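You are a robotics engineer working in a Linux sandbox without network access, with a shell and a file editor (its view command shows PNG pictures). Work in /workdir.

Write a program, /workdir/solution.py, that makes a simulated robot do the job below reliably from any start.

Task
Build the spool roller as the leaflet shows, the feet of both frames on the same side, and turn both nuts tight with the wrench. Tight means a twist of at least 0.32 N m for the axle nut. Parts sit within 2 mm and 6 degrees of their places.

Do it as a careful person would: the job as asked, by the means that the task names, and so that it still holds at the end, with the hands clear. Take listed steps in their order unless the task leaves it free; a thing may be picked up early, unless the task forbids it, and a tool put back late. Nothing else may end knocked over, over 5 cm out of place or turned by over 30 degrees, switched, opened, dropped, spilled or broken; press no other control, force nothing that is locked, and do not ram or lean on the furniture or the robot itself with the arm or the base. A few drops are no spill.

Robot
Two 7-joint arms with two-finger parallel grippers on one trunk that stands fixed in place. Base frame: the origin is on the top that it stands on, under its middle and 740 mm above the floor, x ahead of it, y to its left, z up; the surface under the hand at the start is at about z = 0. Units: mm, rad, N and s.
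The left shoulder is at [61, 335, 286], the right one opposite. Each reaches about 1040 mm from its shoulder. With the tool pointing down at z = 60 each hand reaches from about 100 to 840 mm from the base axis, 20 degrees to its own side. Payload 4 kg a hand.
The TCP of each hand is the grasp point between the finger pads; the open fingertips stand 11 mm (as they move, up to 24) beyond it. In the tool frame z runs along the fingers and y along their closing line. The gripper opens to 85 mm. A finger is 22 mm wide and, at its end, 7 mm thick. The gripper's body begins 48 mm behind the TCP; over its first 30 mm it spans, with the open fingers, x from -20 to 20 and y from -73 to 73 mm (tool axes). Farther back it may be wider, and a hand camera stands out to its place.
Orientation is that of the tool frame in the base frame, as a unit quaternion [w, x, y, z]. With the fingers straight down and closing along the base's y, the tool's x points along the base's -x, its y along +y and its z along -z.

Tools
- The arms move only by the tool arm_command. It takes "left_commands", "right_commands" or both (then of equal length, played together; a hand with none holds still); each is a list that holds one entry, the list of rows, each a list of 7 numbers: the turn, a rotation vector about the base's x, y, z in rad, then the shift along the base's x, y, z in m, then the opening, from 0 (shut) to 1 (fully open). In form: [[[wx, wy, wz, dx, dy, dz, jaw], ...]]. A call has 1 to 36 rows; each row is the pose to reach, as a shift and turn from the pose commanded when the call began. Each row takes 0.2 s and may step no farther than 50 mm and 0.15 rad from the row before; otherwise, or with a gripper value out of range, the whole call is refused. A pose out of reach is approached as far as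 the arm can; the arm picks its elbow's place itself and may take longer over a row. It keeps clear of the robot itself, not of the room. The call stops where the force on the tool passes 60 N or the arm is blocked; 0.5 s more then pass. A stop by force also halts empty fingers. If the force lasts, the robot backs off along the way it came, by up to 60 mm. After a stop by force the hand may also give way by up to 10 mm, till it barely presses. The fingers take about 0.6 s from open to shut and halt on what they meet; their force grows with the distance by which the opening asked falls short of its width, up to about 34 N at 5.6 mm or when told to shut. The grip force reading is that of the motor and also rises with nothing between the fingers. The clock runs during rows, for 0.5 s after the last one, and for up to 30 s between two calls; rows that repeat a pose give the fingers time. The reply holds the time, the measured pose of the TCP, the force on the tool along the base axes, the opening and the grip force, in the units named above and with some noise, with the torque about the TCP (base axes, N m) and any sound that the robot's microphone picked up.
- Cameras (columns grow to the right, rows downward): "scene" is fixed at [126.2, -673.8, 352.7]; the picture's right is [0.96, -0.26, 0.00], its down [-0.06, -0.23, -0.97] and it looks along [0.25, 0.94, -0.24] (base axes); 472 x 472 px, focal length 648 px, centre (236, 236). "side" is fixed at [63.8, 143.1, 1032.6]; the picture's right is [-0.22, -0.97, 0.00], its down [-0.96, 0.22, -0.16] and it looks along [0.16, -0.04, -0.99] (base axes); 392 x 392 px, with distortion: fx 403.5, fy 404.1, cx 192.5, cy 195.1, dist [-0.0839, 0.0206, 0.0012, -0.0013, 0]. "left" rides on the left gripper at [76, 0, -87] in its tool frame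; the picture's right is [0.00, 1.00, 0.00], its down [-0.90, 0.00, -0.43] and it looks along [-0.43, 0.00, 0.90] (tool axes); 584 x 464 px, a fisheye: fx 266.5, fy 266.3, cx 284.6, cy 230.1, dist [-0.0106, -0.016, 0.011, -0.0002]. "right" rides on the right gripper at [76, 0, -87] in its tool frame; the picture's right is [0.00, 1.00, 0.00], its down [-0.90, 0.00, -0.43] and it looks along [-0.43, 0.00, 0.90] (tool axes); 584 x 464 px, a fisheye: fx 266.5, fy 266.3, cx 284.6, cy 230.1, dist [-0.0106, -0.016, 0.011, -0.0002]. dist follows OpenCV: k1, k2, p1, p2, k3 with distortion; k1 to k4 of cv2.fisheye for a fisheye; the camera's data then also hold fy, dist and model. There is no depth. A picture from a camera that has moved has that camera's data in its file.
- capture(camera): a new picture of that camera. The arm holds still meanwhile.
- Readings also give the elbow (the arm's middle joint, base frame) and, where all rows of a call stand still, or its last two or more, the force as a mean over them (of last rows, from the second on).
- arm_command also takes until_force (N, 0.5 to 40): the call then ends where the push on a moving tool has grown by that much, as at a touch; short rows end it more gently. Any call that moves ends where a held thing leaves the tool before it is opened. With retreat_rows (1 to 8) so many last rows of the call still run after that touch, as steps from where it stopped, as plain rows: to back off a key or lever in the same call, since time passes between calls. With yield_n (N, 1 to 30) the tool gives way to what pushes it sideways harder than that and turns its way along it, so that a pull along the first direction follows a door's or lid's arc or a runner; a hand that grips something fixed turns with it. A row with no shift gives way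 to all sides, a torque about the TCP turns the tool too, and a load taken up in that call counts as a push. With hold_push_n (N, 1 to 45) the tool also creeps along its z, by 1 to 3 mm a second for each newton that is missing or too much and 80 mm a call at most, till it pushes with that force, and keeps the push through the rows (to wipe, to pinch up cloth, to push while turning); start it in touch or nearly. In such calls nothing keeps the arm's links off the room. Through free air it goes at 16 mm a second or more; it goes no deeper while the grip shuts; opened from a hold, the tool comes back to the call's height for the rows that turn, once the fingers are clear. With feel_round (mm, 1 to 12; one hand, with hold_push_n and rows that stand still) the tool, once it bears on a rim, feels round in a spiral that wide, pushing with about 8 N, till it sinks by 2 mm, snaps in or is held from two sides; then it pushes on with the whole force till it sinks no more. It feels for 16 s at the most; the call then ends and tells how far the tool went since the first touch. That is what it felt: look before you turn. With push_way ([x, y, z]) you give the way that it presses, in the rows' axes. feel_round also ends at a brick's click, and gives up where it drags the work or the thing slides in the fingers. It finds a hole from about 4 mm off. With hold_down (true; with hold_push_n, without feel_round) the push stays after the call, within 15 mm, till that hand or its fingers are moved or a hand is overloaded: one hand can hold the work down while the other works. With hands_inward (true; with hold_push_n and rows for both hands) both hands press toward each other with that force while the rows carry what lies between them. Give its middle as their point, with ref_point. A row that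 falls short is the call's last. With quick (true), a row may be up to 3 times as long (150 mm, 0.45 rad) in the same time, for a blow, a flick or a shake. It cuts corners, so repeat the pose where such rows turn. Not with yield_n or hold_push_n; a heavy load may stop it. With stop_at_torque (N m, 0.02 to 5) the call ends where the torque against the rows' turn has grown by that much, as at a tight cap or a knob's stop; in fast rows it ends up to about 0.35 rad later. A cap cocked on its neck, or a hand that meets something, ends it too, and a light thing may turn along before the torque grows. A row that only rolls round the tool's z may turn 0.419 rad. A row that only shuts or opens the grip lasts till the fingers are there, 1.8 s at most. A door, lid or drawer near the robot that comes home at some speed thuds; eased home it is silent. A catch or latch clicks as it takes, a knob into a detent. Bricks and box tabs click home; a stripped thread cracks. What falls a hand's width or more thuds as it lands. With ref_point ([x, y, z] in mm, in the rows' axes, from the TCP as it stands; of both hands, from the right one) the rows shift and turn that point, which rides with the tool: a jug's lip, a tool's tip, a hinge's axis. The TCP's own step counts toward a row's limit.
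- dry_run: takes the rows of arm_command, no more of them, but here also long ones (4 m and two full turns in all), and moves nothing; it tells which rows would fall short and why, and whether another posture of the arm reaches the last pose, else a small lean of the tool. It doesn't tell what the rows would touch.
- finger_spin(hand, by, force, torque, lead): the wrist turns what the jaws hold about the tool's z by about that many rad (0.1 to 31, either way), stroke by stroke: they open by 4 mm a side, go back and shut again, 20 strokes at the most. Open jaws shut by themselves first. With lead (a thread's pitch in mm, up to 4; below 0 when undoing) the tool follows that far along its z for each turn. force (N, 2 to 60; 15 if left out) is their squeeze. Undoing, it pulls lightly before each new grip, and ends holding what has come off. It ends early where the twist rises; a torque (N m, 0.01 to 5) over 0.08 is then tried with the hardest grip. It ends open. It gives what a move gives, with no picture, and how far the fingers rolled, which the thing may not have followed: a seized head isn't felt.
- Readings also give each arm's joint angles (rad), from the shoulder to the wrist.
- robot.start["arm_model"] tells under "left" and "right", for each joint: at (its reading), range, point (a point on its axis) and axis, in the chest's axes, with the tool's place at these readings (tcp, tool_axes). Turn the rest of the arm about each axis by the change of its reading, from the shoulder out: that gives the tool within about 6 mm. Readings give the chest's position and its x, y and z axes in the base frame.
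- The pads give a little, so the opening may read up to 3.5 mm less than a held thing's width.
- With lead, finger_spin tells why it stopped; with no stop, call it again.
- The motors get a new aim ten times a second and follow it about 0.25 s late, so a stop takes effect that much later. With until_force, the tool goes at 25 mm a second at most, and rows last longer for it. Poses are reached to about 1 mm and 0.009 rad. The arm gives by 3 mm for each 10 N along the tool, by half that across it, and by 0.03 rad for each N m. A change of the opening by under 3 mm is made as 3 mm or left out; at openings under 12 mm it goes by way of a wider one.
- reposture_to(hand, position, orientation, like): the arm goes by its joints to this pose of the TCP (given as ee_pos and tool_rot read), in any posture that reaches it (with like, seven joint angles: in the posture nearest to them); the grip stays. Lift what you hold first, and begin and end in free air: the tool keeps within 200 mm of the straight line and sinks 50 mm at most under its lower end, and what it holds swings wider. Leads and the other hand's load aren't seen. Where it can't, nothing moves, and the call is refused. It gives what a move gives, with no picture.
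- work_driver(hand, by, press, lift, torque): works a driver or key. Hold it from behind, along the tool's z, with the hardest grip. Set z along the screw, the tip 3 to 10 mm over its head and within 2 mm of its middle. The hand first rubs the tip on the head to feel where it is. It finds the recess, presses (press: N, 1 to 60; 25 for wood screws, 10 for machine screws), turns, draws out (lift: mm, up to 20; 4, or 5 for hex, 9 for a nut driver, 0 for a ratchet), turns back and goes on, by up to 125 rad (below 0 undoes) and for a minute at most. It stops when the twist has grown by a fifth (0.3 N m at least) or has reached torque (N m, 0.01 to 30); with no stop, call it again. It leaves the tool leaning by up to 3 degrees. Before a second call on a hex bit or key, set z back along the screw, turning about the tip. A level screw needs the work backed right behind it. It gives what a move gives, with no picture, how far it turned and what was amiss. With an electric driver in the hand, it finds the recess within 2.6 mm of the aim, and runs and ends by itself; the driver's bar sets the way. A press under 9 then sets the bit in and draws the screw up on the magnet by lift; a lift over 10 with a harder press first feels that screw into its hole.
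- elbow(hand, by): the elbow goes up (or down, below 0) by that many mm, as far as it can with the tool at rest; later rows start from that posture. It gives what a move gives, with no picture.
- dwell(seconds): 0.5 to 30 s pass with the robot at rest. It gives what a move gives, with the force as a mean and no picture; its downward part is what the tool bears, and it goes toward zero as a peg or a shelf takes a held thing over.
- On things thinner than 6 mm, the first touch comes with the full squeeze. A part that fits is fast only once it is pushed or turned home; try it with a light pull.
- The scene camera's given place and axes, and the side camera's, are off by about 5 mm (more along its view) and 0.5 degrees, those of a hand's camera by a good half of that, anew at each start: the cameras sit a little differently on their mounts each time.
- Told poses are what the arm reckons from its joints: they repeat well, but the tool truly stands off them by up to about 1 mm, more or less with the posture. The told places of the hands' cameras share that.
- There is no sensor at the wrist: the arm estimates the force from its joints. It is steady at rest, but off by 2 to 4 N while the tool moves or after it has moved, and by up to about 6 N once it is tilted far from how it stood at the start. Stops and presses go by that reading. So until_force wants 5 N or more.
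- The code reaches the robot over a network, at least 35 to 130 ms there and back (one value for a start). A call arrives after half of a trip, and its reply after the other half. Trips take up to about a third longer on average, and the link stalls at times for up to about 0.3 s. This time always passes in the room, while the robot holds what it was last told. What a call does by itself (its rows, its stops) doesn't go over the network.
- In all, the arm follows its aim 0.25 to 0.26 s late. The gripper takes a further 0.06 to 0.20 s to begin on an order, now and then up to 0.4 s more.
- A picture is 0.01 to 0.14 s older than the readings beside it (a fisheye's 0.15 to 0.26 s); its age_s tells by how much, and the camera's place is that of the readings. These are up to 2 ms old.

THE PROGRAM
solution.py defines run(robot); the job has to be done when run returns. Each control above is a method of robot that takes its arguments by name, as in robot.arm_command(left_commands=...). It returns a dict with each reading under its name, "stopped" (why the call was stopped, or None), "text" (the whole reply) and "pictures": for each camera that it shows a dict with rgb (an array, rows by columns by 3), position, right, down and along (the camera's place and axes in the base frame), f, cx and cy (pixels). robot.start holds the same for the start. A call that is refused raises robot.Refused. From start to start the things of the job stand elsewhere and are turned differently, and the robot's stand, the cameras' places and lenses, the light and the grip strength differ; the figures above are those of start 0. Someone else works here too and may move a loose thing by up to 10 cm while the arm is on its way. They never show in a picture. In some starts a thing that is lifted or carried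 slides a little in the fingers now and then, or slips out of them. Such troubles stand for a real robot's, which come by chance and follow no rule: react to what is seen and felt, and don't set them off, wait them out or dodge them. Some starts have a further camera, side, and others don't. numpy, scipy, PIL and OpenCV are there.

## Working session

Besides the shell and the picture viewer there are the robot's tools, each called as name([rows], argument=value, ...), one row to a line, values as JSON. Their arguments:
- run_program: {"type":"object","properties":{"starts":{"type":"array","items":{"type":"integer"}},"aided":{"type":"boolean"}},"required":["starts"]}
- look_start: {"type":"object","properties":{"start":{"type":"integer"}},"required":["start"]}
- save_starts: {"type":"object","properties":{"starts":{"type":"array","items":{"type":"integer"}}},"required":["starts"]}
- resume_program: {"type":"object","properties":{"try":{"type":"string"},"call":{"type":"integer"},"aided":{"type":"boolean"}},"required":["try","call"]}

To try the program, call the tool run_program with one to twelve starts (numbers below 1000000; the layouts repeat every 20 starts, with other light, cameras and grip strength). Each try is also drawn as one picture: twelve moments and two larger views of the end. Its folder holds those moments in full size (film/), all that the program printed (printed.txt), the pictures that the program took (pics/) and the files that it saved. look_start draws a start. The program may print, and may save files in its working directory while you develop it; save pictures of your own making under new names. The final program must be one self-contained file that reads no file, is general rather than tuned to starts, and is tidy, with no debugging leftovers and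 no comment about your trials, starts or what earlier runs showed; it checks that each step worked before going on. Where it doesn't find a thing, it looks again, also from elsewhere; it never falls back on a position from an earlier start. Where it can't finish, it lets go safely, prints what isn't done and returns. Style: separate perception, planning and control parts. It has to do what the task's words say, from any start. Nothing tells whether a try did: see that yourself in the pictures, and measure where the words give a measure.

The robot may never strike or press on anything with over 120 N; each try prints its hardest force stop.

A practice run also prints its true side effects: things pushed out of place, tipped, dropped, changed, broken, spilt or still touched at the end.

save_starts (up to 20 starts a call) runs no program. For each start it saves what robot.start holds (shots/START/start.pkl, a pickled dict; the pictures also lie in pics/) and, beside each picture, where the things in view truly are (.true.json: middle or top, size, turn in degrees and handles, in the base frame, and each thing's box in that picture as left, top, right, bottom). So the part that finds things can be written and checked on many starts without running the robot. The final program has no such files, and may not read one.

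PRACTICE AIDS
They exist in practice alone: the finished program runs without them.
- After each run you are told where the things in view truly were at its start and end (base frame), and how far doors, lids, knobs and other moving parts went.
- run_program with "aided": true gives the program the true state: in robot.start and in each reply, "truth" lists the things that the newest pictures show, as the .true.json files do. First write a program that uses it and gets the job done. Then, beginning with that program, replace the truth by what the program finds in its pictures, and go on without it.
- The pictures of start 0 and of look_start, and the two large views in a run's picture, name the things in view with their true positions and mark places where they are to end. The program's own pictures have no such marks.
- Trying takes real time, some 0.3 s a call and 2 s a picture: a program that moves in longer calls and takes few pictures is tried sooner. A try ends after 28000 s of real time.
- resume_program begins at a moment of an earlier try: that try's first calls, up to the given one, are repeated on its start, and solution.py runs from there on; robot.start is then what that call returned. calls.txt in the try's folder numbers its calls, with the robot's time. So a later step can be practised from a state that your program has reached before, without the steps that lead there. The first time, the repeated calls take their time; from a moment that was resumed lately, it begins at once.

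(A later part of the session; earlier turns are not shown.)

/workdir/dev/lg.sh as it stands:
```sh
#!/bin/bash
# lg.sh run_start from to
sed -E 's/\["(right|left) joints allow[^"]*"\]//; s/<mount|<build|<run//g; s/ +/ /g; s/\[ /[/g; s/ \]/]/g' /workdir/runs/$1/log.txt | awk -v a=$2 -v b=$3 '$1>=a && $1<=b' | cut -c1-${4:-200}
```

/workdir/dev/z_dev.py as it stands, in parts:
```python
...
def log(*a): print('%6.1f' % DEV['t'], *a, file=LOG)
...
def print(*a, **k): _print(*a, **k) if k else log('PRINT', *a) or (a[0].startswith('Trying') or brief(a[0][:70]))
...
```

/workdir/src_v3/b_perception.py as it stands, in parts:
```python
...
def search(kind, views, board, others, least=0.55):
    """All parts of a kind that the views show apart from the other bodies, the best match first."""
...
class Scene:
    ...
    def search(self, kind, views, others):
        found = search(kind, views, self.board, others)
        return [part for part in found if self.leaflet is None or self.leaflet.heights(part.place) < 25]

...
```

```bash
cd /workdir && dev/lg.sh 012_start157 190 232 170 | cut -c1-170 | tail -32; echo; dev/lg.sh 012_start156 420 445 400 | tail -22 | head -12
```

```text
 190.2 r go<rise<feel_for<thread_on [307.8 60. 153.] y-29.7 t-0.2 r265 d [-0.3 -0.3 -0.3] F [-1.1 -1. -3.9] T [0.13 -0.2 -0.13] w 21.1 W464
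 191.3 r go<feel_for<thread_on<attempt [307.5 61. 153.5] y-29.7 t-0.2 r265 d [-0.1 -0.2 -0.1] F [-1.2 -0.8 -2.3] T [0.03 -0.31 -0.23] w 21.1 W468
 193.1 r touch<feel_for<thread_on<attempt [307.4 60.6 150.5] y-29.7 t-0.1 r265 d [-0.2 -0.6 4.7] F [-0.6 -0.4 1.3] T [0.01 -0.3 0.07] w 21.1 stopped in row 6 (right hand)
 194.1 r go<rise<feel_for<thread_on [308. 61.6 153.1] y-29.7 t-0.1 r265 d [0.6 1. -0.4] F [-0.4 -0.8 -1.7] T [-0.07 -0.18 0.01] w 21.1 W480
 195.1 r go<feel_for<thread_on<attempt [306.3 61.9 153.3] y-30.3 t-0.2 r265 d [0.1 -0.1 -0.3] F [-0.5 -1.7 -1.5] T [0.31 -0.21 0.02] w 21.1 W486
 197.0 r touch<feel_for<thread_on<attempt [306.3 62.3 150.8] y-30.3 t-0.2 r264 d [0.1 0.3 5.] F [1.2 0.7 0.3] T [-0.18 0.03 0.04] w 21.1 stopped in row 6 (right hand): th
 198.1 r go<rise<feel_for<thread_on [306.3 62.3 153.1] y-30.3 t-0.1 r264 d [0. 0. -0.7] F [0.3 -1.3 -2.9] T [0.18 -0.21 0.04] w 21.1 W499
 199.1 r go<feel_for<thread_on<attempt [304.9 61.7 153.3] y-30.1 t0.1 r265 d [0.3 -0.2 -0.3] F [0.9 0. -2.2] T [-0.07 -0.06 0.14] w 21.1 W503
 200.9 r touch<feel_for<thread_on<attempt [304.6 61.8 150.8] y-29.9 t0.2 r265 d [0. -0.1 5.] F [1.3 -0.7 0.6] T [0.19 0.08 0.02] w 21.1 stopped in row 6 (right hand): the
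 201.9 r go<rise<feel_for<thread_on [303.9 62.6 153.2] y-29.9 t0.2 r265 d [-0.7 0.8 -0.6] F [1.2 -1.3 -2.2] T [0.21 0.13 -0.14] w 21.1 W515
 202.9 r go<feel_for<thread_on<attempt [303.2 60.8 152.9] y-29.9 t0.2 r265 d [-0.2 0. -0.7] F [1. 0.8 -2.] T [-0.13 0.07 -0.13] w 21.1 W520
 204.8 r touch<feel_for<thread_on<attempt [303.9 60.1 150.7] y-29.9 t-0.2 r264 d [0.5 -0.7 4.9] F [0.5 -1.1 0.2] T [0.16 -0.02 -0.16] w 21.1 stopped in row 6 (right hand)
 205.8 r go<rise<feel_for<thread_on [303. 60.4 153.9] y-29.9 t0.1 r265 d [-0.9 0.3 0.2] F [-0.1 -1.3 -3.5] T [0.26 -0.1 0.02] w 21.1 W534
 206.9 r go<feel_for<thread_on<attempt [303.2 60.4 153.] y-29.9 t0.1 r265 d [0.1 1.2 -0.6] F [0. -1.2 -3.8] T [0.28 -0.1 0.02] w 21.1 W539
 208.4 r touch<feel_for<thread_on<attempt [303.4 59.5 150.8] y-29.9 t0.1 r265 d [0.3 0.3 5.] F [-0.1 0. 0.2] T [0.2 -0.03 0.13] w 21.1 stopped in row 5 (right hand): the 
 209.4 r go<rise<feel_for<thread_on [303.6 59.3 152.9] y-29.9 t0.2 r265 d [0.2 -0.2 -0.9] F [-1. -1.3 -3.3] T [0.21 -0.09 0.04] w 21.1 W552
 210.5 r go<feel_for<thread_on<attempt [303.6 57.7 153.8] y-30.4 t-0.2 r264 d [-0.1 -0. 0.2] F [1. 0.9 -0.7] T [-0.07 0.13 -0.08] w 21.1 W558
 212.6 r touch<feel_for<thread_on<attempt [303.6 59.4 150.6] y-30.4 t-0.2 r264 d [-0.1 1.7 4.8] F [-0.5 3. 1.8] T [-0.04 -0.3 -0.1] w 21.1 stopped in row 6 (right hand): 
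 213.6 r go<rise<feel_for<thread_on [303. 57.3 152.9] y-30.4 t-0.2 r264 d [-0.6 -2.1 -0.7] F [-0.2 0.3 -0.2] T [0.08 -0.16 -0.07] w 21.1 W576
 214.7 r go<rise<feel_for<thread_on [303.6 59.3 153.6] y-30.4 t-0.2 r264 d [0. -0.1 0.] F [-1.3 -2.2 -1.6] T [0.32 -0.37 -0.05] w 21.1 W582
 215.7 r go<feel_for<thread_on<attempt [305.9 57.3 153.4] y-29.7 t0.3 r265 d [0.8 0.4 -0.2] F [0.2 -1.4 -0.5] T [0.14 -0.25 0.08] w 21.1 W588
 217.5 r touch<feel_for<thread_on<attempt [305.3 59. 149.8] y-29.7 t0.3 r265 d [0.2 2.1 4.] F [-1.1 2.3 4.5] T [0.12 -0.21 0.14] w 21.1 W597
 218.6 r go<rise<feel_for<thread_on [305.4 56.9 152.9] y-29.7 t0.2 r265 d [0.3 -0. 0.1] F [0.4 0.2 -2.1] T [-0.01 0.04 0.06] w 21.1 W602
 219.6 r go<feel_for<thread_on<attempt [306.4 57.3 153.7] y-29.7 t0.2 r265 d [-0.3 0.2 0.1] F [-1.5 0.7 -1.4] T [-0.15 -0.14 0.03] w 21.1 W607
 221.6 r touch<feel_for<thread_on<attempt [307. 58.8 150.3] y-30.1 t0.5 r265 d [0.3 1.7 4.5] F [0.1 0.3 1.2] T [0.59 0.08 0.01] w 21.1 stopped in row 6 (right hand): the 
 222.6 r go<rise<feel_for<thread_on [306.4 57. 152.1] y-30.3 t0.0 r265 d [-0.6 -1.8 -1.2] F [1.4 0.3 -0.6] T [0.16 0.14 0.03] w 21.1 W623
 223.6 r go<rise<feel_for<thread_on [307.8 59.1 154.1] y-30.1 t0.3 r265 d [0.8 0.3 0.8] F [0.6 -1.2 -2.7] T [0.15 -0.03 0.] w 21.1 W628
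 223.6 ## [the bearing does not go on the axle]
 223.6 PRINT Trying again: the bearing does not go on the axle.
 227.2 r travel<put<lay_down<free_hand [354.3 166.9 133.8] y-29.7 t0.2 r264 d [0.1 2. 12.2] F [-2. -3.7 18.8] T [0.18 0.01 0.15] w 21.1 W651
 230.6 r touch<put<lay_down<free_hand [354.4 165.9 77.8] y-30.1 t-0.0 r263 d [0.2 1. 40.2] F [0.1 -0.3 0.4] T [0.2 -0.06 0.05] w 22.9 stopped in row 14 (right hand): the 
 230.6 PRINT Trying again: something is in the way of the bearing.

 429.7 ## [the right arm fell short of its pose]
 429.7 PRINT Trying again: the right arm fell short of its pose.
 430.7 r nudge<grip<release<free_hand [128.8 223. 165.] y-149.8 t-7.9 r127 d [0.3 -0.2 0.] F [0.4 0.7 -0.1] T [-0.07 -0.05 0.1] w 34.0 W1049
 431.6 r go<rise<clear_axle<free_hand [128.8 223. 165.] y-149.8 t-7.9 r127 d [0.3 -0.2 -0.4] F [0.4 0.6 -0.2] T [-0.06 -0.05 0.1] w 34.0 W1050
 433.1 r travel<take<fetch<attempt [128.8 222.9 165.] y-150.3 t-7.9 r127 d [6.8 -8.1 43.3] F [0.7 1.2 -0.6] T [-0.05 0.02 0.1] w 22.8 ['right hand out of reach, approached as far as the arm can: row 1 (row 1: the arm would meet the other arm; short by 3.0 mm and 0.07 rad)', "right joints allow a turn about the tool's z of: [2.618, -0.698]"] W1052
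 433.1 ## [the right arm fell short of its pose]
 433.1 PRINT Trying again: the right arm fell short of its pose.
 434.1 r nudge<grip<release<free_hand [128.7 223. 165.] y-150.3 t-7.9 r127 d [-0.1 0.1 0.] F [0.8 1.2 -0.6] T [-0.06 0.03 0.1] w 34.0 W1053
 435.1 r go<rise<clear_axle<free_hand [128.8 223.3 166.2] y-150.3 t-7.9 r127 d [0. 0.4 0.8] F [1.3 0.7 0.2] T [0.09 0.09 0.12] w 34.0 W1053
 437.0 r travel<take<fetch<attempt [127.9 223.8 165.5] y-150.7 t-8.1 r126 d [5.9 -7.2 43.8] F [0.5 0.1 1.2] T [0.04 0.04 0.02] w 22.8 ['right hand out of reach, approached as far as the arm can: row 1 (row 1: the arm would meet the other arm; short by 5.0 mm and 0.122 rad)', "right joints allow a turn about the tool's z of: [2.618, -0.698]"] W1056
 437.0 ## [the right arm fell short of its pose]
 437.0 PRINT Trying again: the right arm fell short of its pose.
```

```bash
cd /workdir && cat > dev/tips.py <<'E'
import glob,re,sys
# per bearing/nut: tip reference, first-probe depth
for d in sorted(glob.glob('/workdir/runs/%s_start*'%sys.argv[1])):
    out=[]; ref=None
    for l in open(d+'/log.txt'):
        if '## |' in l: kind=l.split('|')[1].strip()
        m=re.search(r'(touch<feel_tip|touch<feel_for|press<thread_on).*?\[\s*([-\d.]+)\s+([-\d.]+)\s+([-\d.]+)\s*\]',l)
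        if m:
            z=float(m[4])
            if 'feel_tip' in m[1]: ref=z; out.append('|'+kind)
            elif ref and kind[1:4] in('bea','nut'): out.append(('p' if 'press' in m[1] else '')+'%.1f'%(ref-z))
    print(d[-3:],' '.join(out))
E
python3 dev/tips.py 012
```

```text
152 |rbear 1.4 p6.1 p6.1 |rbear 1.1 p8.3 p8.3 |rbear 1.4 p7.3 p7.4 |rbear/8 1.3 p8.1 p8.0 |rnut 1.2 |rnut 1.8
153 |rbear 1.4 p2.2 |rbear 1.0 p1.9 |rbear 1.3 p9.2 p9.2 |rbear 1.7 p11.2 p11.2 |lnut 1.9 |lnut 1.8
154 |rbear 1.3 p8.8 p8.8 |rbear 1.5 p4.6 |rbear 1.3 p9.5 p9.5 |rbear 1.3 p9.9 p10.0 |lnut 1.7 |lnut 2.1
155 |rbear 1.3 p4.8 |rbear 1.2 p11.0 p11.1 |rbear 1.2 p6.9 p6.9 |rbear 1.5 p5.1 p5.1 |rnut 1.9 |rnut 1.6
156 |rbear 1.2 p5.6 |rbear 1.0 p10.3 |rbear 1.9 p10.2 p9.9 |rbear 1.2 p9.8 p9.8
157 |rbear -0.6 -0.8 -0.2 0.2 0.5 0.6 0.2 -0.2 0.3 0.1 -0.2 -0.2 -0.1 -0.2 0.0 0.8 0.3
158 |rbear 1.2 p7.4 |rbear 1.5 p9.0 p9.1 |rbear 1.4 p8.4 p8.5 |rbear 1.4 p6.7 |rnut 1.8 |rnut 1.7
159 |rbear 1.4 p8.0 p8.0 |rbear 1.7 p10.7 p10.8 |rbear 1.1 p5.1 |rbear 1.3 p11.4 p11.5
160 |rbear 1.3 p7.4 p7.6 |rbear 1.2 p5.1 |rbear/8 1.5 p4.0 p4.0 |rbear/16 1.4 p5.0 |rnut 1.9 |rnut 1.8
161 
162 |rbear 1.1 p4.6 |rbear 1.2 p9.4 p9.4 |rbear 1.2 p9.2 p9.2 |rbear 1.4 p6.4 |lnut |lnut 1.9 |lnut 1.5
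163 |rbear 1.3 p7.0 p7.0 |rbear 1.3 p11.5 p11.5 |rbear 0.9 p8.5 p8.7 |rbear 1.4 p9.2 p9.3 |rnut 2.0 |lnut 1.7
```

```bash
cd /workdir && grep -E "part |look_again|## |grasp " runs/012_start161/log.txt | sed -E 's/ +/ /g; s/\[ /[/g; s/ \]/]/g; s/np.float64//g; s/Pose\(place=array//' | cut -c1-170 | head -60
```

```text
 50.6 part roller [298.12 283.82 48.11] up s0.89 truth-est [-0.12 0.18 -0.11] tilt 0
 50.6 part roller [336.93 -64.38 48.28] up s0.85 truth-est [0.07 0.38 -0.28] tilt 0
 50.6 part side frame [330.69 -191.19 28.] up s0.84 truth-est [-0.69 1.19 0.] tilt 0
 50.6 part bearing [240.07 127.57 22.5] up s0.80 truth-est [-0.07 0.43 0.5] tilt 0
 50.6 part bearing [240.05 177.62 22.5] up s0.80 truth-est [-0.05 0.38 0.5] tilt 0
 50.6 part bearing [240. 227.63 22.5] up s0.84 truth-est [-0. 0.37 0.5] tilt 0
 50.6 part bearing [240.09 277.6 22.5] up s0.83 truth-est [-0.09 0.4 0.5] tilt 0
 50.6 part spanner [187.34 -259.78 28.] up s0.58 truth-est [-0.42 1.28 0.] tilt 2
 50.6 part nut [254.98 -140.41 25.25] up s0.77 truth-est [0.02 0.41 -0.25] tilt 0
 50.6 part nut [255.04 -195.58 25.25] up s0.77 truth-est [-0.04 0.58 -0.25] tilt 0
 50.6 part spacer [139.37 52.42 6.5] lying s0.85 truth-est [-0.37 0.58 -0.5] tilt 90
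 50.6 part spacer [237.85 359.49 4.] up s0.78 truth-est [0.15 -0.49 0.] tilt 0
 50.6 part spacer [173.71 -11.51 18.] up s0.77 truth-est [0.29 0.51 0.] tilt 0
 50.6 part spacer [191.87 -42.38 18.] up s0.76 truth-est [0.13 0.38 0.] tilt 0
 50.6 ## found14
 58.4 look_again spacer [173.71 -11.11 18.] up s0.74 truth-est [0.29 0.11 0.] tilt 0 moved 0.4
 58.4 ## |rspac
 58.4 grasp ([173.71, -11.11, 40.39]), yaw=(2.356194490192345), tilt=(0.0)) [0. 0. 22.39] 0.10849019656209914
 66.8 ## [the fingers missed the spacer]
 76.1 look_again spacer [191.4 -42.47 18.] up s0.79 truth-est [0.6 0.47 0.] tilt 0 moved 0.5
 83.6 look_again spacer [191.84 -42.72 18.] up s0.73 truth-est [0.16 0.72 0.] tilt 0 moved 0.5
 90.7 look_again spacer [192.15 -42.36 18.] up s0.79 truth-est [-0.15 0.36 0.] tilt 0 moved 0.5
 90.7 ## |rspac
 90.7 grasp ([192.15, -42.36, 40.39]), yaw=(6.021385919380437), tilt=(0.0)) [0. 0. 22.39] 0.3799175692118521
 114.3 ## h0.2
 121.8 look_again spacer [139.9 52.46 6.5] lying s0.85 truth-est [-0.9 0.54 -0.5] tilt 90 moved 0.5
 121.8 ## |rspac*
 121.8 grasp ([130.92, 52.96, 25.89]), yaw=(3.085951070062021), tilt=(0.0)) [9. 0. 19.39] 13.046514249162673
 147.7 look_again spacer [302.4 120.12 20.5] lying s0.63 truth-est [0.6 -0.12 -0.5] tilt 90 moved 1.6
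 155.0 look_again spacer [303.71 118.8 20.5] lying s0.56 truth-est [-0.71 1.2 -0.5] tilt 90 moved 1.9
 161.2 look_again spacer [304.49 118.79 20.5] lying s0.53 truth-est [-1.49 1.21 -0.5] tilt 90 moved 0.8
 161.2 ## |rspac*
 161.2 grasp ([306.8 , 125.4 , 39.89]), yaw=(4.376482418943921), tilt=(0.0)) [-7. 0. 19.39] 5.049208681830617
 187.0 look_again spacer [306.45 120.1 20.5] lying s0.84 truth-est [-0.45 0.9 -0.5] tilt 90 moved 0.5
 194.8 look_again spacer [306.39 120.16 20.5] lying s0.69 truth-est [-0.39 0.84 -0.5] tilt 90 moved 0.1
 194.8 ## |rspac*
 194.8 grasp ([312.81, 117.36, 39.89]), yaw=(2.731279366622763), tilt=(0.0)) [-7. -0. 19.39] 5.011036312378515
 219.8 look_again spacer [302.79 121.69 20.5] lying s0.67 truth-est [0.21 0.31 0.5] tilt 90 moved 1.4
 219.8 ## |rspac*
 219.8 grasp ([309.76, 120.98, 39.89]), yaw=(3.039786823908875), tilt=(0.0)) [-7. 0. 19.39] 5.0141611672489645
 245.4 look_again spacer [305.95 119.68 20.5] lying s0.59 truth-est [0.05 0.32 -0.5] tilt 90 moved 2.0
 245.4 ## |rspac*
 245.4 grasp ([312.95, 119.98, 39.89]), yaw=(3.184917430849882), tilt=(0.0)) [-7. 0. 19.39] 5.000230047757554
 265.1 ## [the spacer could not be stood up]
 271.1 look_again spacer [304.4 120.92 20.5] lying s0.61 truth-est [0.6 0.08 -0.5] tilt 90 moved 0.4
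 271.1 ## |rspac*
 271.1 grasp ([311.39, 121.14, 39.89]), yaw=(3.1725596722824703), tilt=(0.0)) [-7. 0. 19.39] 5.000398356651187
 296.5 look_again spacer [303.55 120.11 20.5] lying s0.60 truth-est [0.45 -0.11 -0.5] tilt 90 moved 0.5
 296.5 ## |rspac*
 296.5 grasp ([310.54, 120.33, 39.89]), yaw=(3.1724719564112633), tilt=(0.0)) [-7. 0. 19.39] 5.000957999894543
 321.3 look_again spacer [304.42 120.15 20.5] lying s0.61 truth-est [0.58 -0.15 -0.5] tilt 90 moved 0.4
 321.3 ## |rspac*
 321.3 grasp ([311.4 , 120.59, 39.89]), yaw=(3.203838282840862), tilt=(0.0)) [-7. -0. 19.39] 5.004604806846222
 346.5 look_again spacer [304.66 121.19 20.5] lying s0.60 truth-est [0.34 -0.19 -0.5] tilt 90 moved 0.7
 346.5 ## |rspac*
 346.5 grasp ([311.66, 121.27, 39.89]), yaw=(3.153452795808726), tilt=(0.0)) [-7. 0. 19.39] 5.004580008121116
 371.3 look_again spacer [304.15 120.06 20.5] lying s0.61 truth-est [-0.15 -0.06 -0.5] tilt 90 moved 0.2
 371.3 ## |rspac*
 371.3 grasp ([311.15, 119.97, 39.89]), yaw=(3.1288198129228313), tilt=(0.0)) [-7. 0. 19.39] 5.009873000762319
 391.2 ## [the spacer could not be stood up]
```

```bash
cd /workdir && for s in 152 155 159 160 162; do echo == $s; grep -E "look_again (spacer|None)|## (\|.spac|\[)|grasp |nudge<grip<pick" runs/012_start$s/log.txt | grep -A3 -E "look_again (spacer|None)" | grep -v "^--" | sed -E 's/ +/ /g; s/\[ /[/g; s/ \]/]/g; s/np.float64//g; s/Pose\(place=array//; s/ d \[.* w / w /; s/([0-9]\.[0-9]{2})[0-9]+/\1/g' | cut -c1-130 | grep -vE "^ ?[0-9.]+ ## \|" ; done | head -120
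```

```text
== 152
 62.7 look_again spacer [248.1 82.22 18.] up s0.69 truth-est [-0.1 -0.22 0.] tilt 0 moved 0.5
 62.7 grasp ([248.1 , 82.22, 40.39]), yaw=(0.26), tilt=(0.0)) [0. 0. 22.39] 0.03
 69.9 r nudge<grip<pick<take [248.4 82.2 40.9] y14.9 t0.0 r296 w 13.0 ["right joints allow a turn about the tool's z of: [5.41, -1
 89.8 look_again spacer [225.08 161.25 18.] up s0.79 truth-est [-0.08 -0.25 0.] tilt 0 moved 0.5
 89.8 grasp ([225.08, 161.25, 40.39]), yaw=(0.0), tilt=(0.0)) [0. 0. 22.39] 0.02
 97.1 r nudge<grip<pick<take [225.3 161.3 41.] y0.1 t0.0 r280 w 0.0 ["right joints allow a turn about the tool's z of: [4.71, -1.9
 104.8 look_again spacer [200.9 242.28 18.] up s0.81 truth-est [0.1 -0.28 0.] tilt 0 moved 0.3
 104.8 grasp ([200.9 , 242.28, 40.39]), yaw=(0.0), tilt=(0.0)) [0. 0. 22.39] 0.01
 111.9 r nudge<grip<pick<take [200.8 242.3 40.5] y0.1 t0.0 r277 w 13.0 ["right joints allow a turn about the tool's z of: [5.23, -
 417.4 look_again spacer [253.94 351.84 18.] up s0.76 truth-est [0.06 0.16 0.] tilt 0 moved 0.8
 417.4 grasp ([253.28, 349.37, 40.99]), yaw=(4.45), tilt=(0.13)) [-0.66 -0. 23.12] 1.20
 424.3 r nudge<grip<pick<take [253.4 349.9 41.1] y-105.0 t8.0 r175 w 13.0 ["right joints allow a turn about the tool's z of: [3.31
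 462.6 look_again spacer [246.55 115.68 18.] up s0.69 truth-est [0.45 -0.68 0.] tilt 0 moved 0.5
 462.6 grasp ([242.69, 116.72, 40.39]), yaw=(6.02), tilt=(0.0)) [-4. 0. 22.39] 0.51
 469.7 r nudge<grip<pick<take [242.9 117.3 40.5] y-15.1 t0.1 r250 w 12.2 ["right joints allow a turn about the tool's z of: [5.58,
== 155
 67.0 look_again spacer [519.04 -102.05 18.] up s0.74 truth-est [-0.04 1.05 0.] tilt 0 moved 0.1
 78.8 look_again spacer [518.89 -101.86 18.] up s0.82 truth-est [0.11 0.86 0.] tilt 0 moved 0.2
 78.8 grasp ([518.89, -101.86, 40.39]), yaw=(2.35), tilt=(0.0)) [0. 0. 22.39] 0.01
 86.3 r nudge<grip<pick<take [518.9 -101.3 40.2] y-225.0 t-0.0 r103 w 12.8 ["right joints allow a turn about the tool's z of: [2.6
 107.2 look_again spacer [500.06 -159.67 6.5] lying s0.76 truth-est [-0.06 0.67 -0.5] tilt 90 moved 0.1
 107.2 grasp ([500.94, -168.63, 25.89]), yaw=(1.66), tilt=(0.0)) [-9. 0. 19.39] 5.65
 115.3 r nudge<grip<pick<take [500.9 -168.8 25.8] y-264.4 t-0.0 r77 w 12.8 ["right joints allow a turn about the tool's z of: [2.0
 127.4 look_again spacer [614.8 -117.75 18.] up s0.79 truth-est [0.2 0.75 0.] tilt 0 moved 0.4
 127.4 grasp ([614.8 , -117.75, 40.39]), yaw=(2.35), tilt=(0.0)) [0. 0. 22.39] 0.03
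 134.8 r nudge<grip<pick<take [614.6 -118. 40.3] y-225.0 t-0.1 r110 w 12.8 ["right joints allow a turn about the tool's z of: [2.4
 443.6 look_again spacer [259.27 0.47 18.] up s0.75 truth-est [-0.27 0.53 0.] tilt 0 moved 0.6
 443.6 grasp ([259.27, 0.47, 40.39]), yaw=(3.92), tilt=(0.0)) [0. 0. 22.39] 0.01
 450.9 r nudge<grip<pick<take [259.8 0.7 39.8] y-135.2 t0.0 r154 w 12.5 ["right joints allow a turn about the tool's z of: [3.84, 
 476.3 look_again spacer [513.79 -183.7 4.] up s0.81 truth-est [0.21 0.7 0.] tilt 0 moved 1.0
 476.3 grasp ([513.79, -183.7 , 26.39]), yaw=(1.57), tilt=(0.0)) [0. 0. 22.39] 0.00
 484.4 r nudge<grip<pick<take [513.4 -183.4 26.2] y89.8 t-0.1 r90 w 12.8 ["right joints allow a turn about the tool's z of: [2.09,
== 159
 57.7 look_again spacer [205.85 -5.97 18.] up s0.74 truth-est [0.15 -0.03 0.] tilt 0 moved 0.3
 65.1 look_again spacer [205.34 -6.39 18.] up s0.78 truth-est [0.66 0.39 0.] tilt 0 moved 0.7
 65.1 grasp ([205.34, -6.39, 40.39]), yaw=(3.66), tilt=(0.0)) [0. 0. 22.39] 0.05
 72.3 r nudge<grip<pick<take [205.2 -6.4 40.] y-150.3 t0.0 r171 w 12.7 ["right joints allow a turn about the tool's z of: [2.79, -
 92.7 look_again spacer [259.31 133.65 18.] up s0.75 truth-est [-0.31 0.35 0.] tilt 0 moved 0.5
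 92.7 grasp ([259.31, 133.65, 40.39]), yaw=(3.40), tilt=(0.0)) [0. 0. 22.39] 0.07
 100.0 r nudge<grip<pick<take [259.1 133.8 40.3] y-165.2 t0.0 r152 w 12.7 ["right joints allow a turn about the tool's z of: [2.96
 402.9 look_again spacer [191.36 99.27 6.5] lying s0.54 truth-est [-1.36 -0.27 -0.5] tilt 90 moved 0.8
 402.9 grasp ([182.42, 100.37, 25.89]), yaw=(-0.12), tilt=(0.0)) [-9. -0. 19.39] 5.69
 409.2 ## [the fingers missed the spacer]
 420.8 look_again spacer [184.94 248.74 4.] up s0.85 truth-est [0.06 0.26 0.] tilt 0 moved 0.6
 420.8 grasp ([177.94, 248.74, 26.39]), yaw=(3.14), tilt=(0.0)) [7. -0. 22.39] 0.86
 428.5 r nudge<grip<pick<take [178.2 248.6 25.9] y-179.9 t0.0 r108 w 12.7 ["right joints allow a turn about the tool's z of: [2.09
 456.2 look_again spacer [189.83 99.04 6.5] lying s0.62 truth-est [0.17 -0.04 -0.5] tilt 90 moved 0.8
 456.2 grasp ([181.1 , 101.21, 25.89]), yaw=(-0.24), tilt=(0.0)) [-9. -0. 19.39] 9.76
 462.5 ## [the fingers missed the spacer]
 473.4 look_again spacer [189.89 99.22 6.5] lying s0.59 truth-est [0.11 -0.22 -0.5] tilt 90 moved 0.6
 473.4 grasp ([180.93, 100.04, 25.89]), yaw=(-0.09), tilt=(0.0)) [-9. -0. 19.39] 11.70
 480.7 r nudge<grip<pick<take [181.1 99.9 25.8] y-5.2 t0.1 r254 w 12.7 ["right joints allow a turn about the tool's z of: [4.88, -
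== 160
 57.5 look_again spacer [239.85 161.6 18.] up s0.78 truth-est [0.15 -0.6 0.] tilt 0 moved 0.2
 57.5 grasp ([239.85, 161.6 , 40.39]), yaw=(2.09), tilt=(0.0)) [0. 0. 22.39] 0.11
 64.7 r nudge<grip<pick<take [239.6 161.9 40.] y-239.9 t0.1 r87 w 12.8 ["right joints allow a turn about the tool's z of: [1.22, -
 86.0 look_again spacer [208.72 185.75 18.] up s0.66 truth-est [0.28 0.25 0.] tilt 0 moved 1.0
 86.0 grasp ([208.72, 185.75, 40.39]), yaw=(3.66), tilt=(0.0)) [0. 0. 22.39] 0.02
 93.5 r nudge<grip<pick<take [209.2 185.4 40.4] y-150.3 t0.1 r158 w 12.8 ["right joints allow a turn about the tool's z of: [1.92,
 396.4 look_again spacer [191.94 288.13 6.5] lying s0.73 truth-est [-0.94 0.87 -0.5] tilt 90 moved 2.0
 396.4 ## [found no way to take the spacer]
 402.3 look_again spacer [190.08 318.86 6.5] lying s0.76 truth-est [-0.08 0.14 -0.5] tilt 90 moved 0.8
 402.3 grasp ([181.11, 319.55, 25.89]), yaw=(3.06), tilt=(0.0)) [9. -0. 19.39] 15.14
 409.5 r nudge<grip<pick<take [181.2 319.3 25.2] y-184.4 t-0.1 r99 w 12.4 ["right joints allow a turn about the tool's z of: [1.22
 428.5 look_again spacer [368.02 25.3 20.5] lying s0.67 truth-est [0.98 -0.3 -0.5] tilt 90 moved 1.0
 428.5 grasp ([373.46, 20.89, 39.89]), yaw=(2.45), tilt=(0.0)) [-7. 0. 19.39] 5.06
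 435.5 r nudge<grip<pick<take [373.8 20.9 39.4] y-219.3 t0.1 r103 w 12.8 ["right joints allow a turn about the tool's z of: [2.44,
 460.4 look_again spacer [354.91 203.81 18.] up s0.71 truth-est [0.09 0.19 0.] tilt 180 moved 1.2
 460.4 grasp ([354.91, 203.81, 40.39]), yaw=(4.18), tilt=(0.0)) [0. 0. 22.39] 0.02
 467.7 r nudge<grip<pick<take [355. 204. 40.5] y-119.9 t0.2 r172 w 12.4 ["right joints allow a turn about the tool's z of: [3.49, 
 507.1 look_again spacer [191.46 288.46 6.5] lying s0.57 truth-est [-0.46 0.54 -0.5] tilt 90 moved 1.2
 507.1 ## [found no way to take the spacer]
 514.8 ## [found no way to take the spacer]
 519.8 ## [found no way to take the spacer]
 536.3 look_again spacer [191.08 289.03 6.5] lying s0.77 truth-est [-0.08 -0.03 -0.5] tilt 90 moved 1.1
 536.3 grasp ([182.08, 288.94, 25.89]), yaw=(3.15), tilt=(0.0)) [9. 0. 19.39] 12.58
 543.6 r nudge<grip<pick<take [182.4 289. 25.6] y-179.5 t-0.1 r101 w 12.4 ["right joints allow a turn about the tool's z of: [2.09
 562.6 look_again spacer [368.03 24.69 20.5] lying s0.76 truth-est [-0.03 0.31 -0.5] tilt 90 moved 1.2
 562.6 grasp ([373.78, 20.69, 39.89]), yaw=(2.53), tilt=(0.0)) [-7. 0. 19.39] 5.03
 569.9 r nudge<grip<pick<take [373.8 20.9 40.1] y-215.1 t-0.2 r103 w 12.8 ["right joints allow a turn about the tool's z of: [2.61
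 595.1 look_again spacer [354.58 204.28 18.] up s0.71 truth-est [0.42 0.72 0.] tilt 180 moved 0.8
 595.1 grasp ([354.58, 204.28, 40.39]), yaw=(3.92), tilt=(0.0)) [0. 0. 22.39] 0.02
 602.6 r nudge<grip<pick<take [354.5 204.6 40.4] y-135.0 t-0.3 r155 w 12.8 ["right joints allow a turn about the tool's z of: [3.3
== 162
 58.2 look_again spacer [236.84 -14.69 18.] up s0.71 truth-est [0.16 -0.31 0.] tilt 0 moved 0.2
 58.2 grasp ([236.84, -14.69, 40.39]), yaw=(2.09), tilt=(0.0)) [0. 0. 22.39] 0.01
 65.3 r nudge<grip<pick<take [236.6 -14.6 40.7] y-240.1 t0.3 r56 w 12.8 ["right joints allow a turn about the tool's z of: [2.09, 
 87.2 look_again spacer [188.07 -18.46 4.] up s0.79 truth-est [-0.07 0.46 0.] tilt 0 moved 0.8
 87.2 grasp ([181.07, -18.46, 26.39]), yaw=(3.14), tilt=(0.0)) [7. -0. 22.39] 1.59
 94.9 r nudge<grip<pick<take [181. -18.6 26.4] y-179.9 t-0.1 r96 w 12.5 ["right joints allow a turn about the tool's z of: [2.96, 
 454.6 look_again spacer [250.71 -167.79 18.] up s0.79 truth-est [-0.71 0.79 0.] tilt 0 moved 1.4
 454.6 grasp ([250.71, -167.79, 40.39]), yaw=(0.52), tilt=(0.0)) [0. 0. 22.39] 0.04
 461.6 l nudge<grip<pick<take [250.4 -168.1 40.3] y30.1 t-0.1 r115 w 12.8 ["left joints allow a turn about the tool's z of: [2.44,
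 486.3 look_again spacer [357.57 215.69 6.5] lying s0.69 truth-est [-1.57 -0.69 -0.5] tilt 90 moved 1.5
 486.3 grasp ([357.78, 224.69, 25.89]), yaw=(4.68), tilt=(0.0)) [-9. 0. 19.39] 6.38
 494.0 l nudge<grip<pick<take [358. 224.8 26.1] y-91.1 t-0.2 r254 w 12.5 ["left joints allow a turn about the tool's z of: [6.28, 
 521.8 look_again spacer [359.87 22.08 18.] up s0.76 truth-est [-0.87 -0.08 0.] tilt 0 moved 4.9
 521.8 grasp ([359.87, 22.08, 40.39]), yaw=(0.26), tilt=(0.0)) [0. 0. 22.39] 0.01
 529.1 l nudge<grip<pick<take [359.3 22.3 40.6] y15.1 t0.1 r71 w 12.5 ["left joints allow a turn about the tool's z of: [1.92, -6.
```

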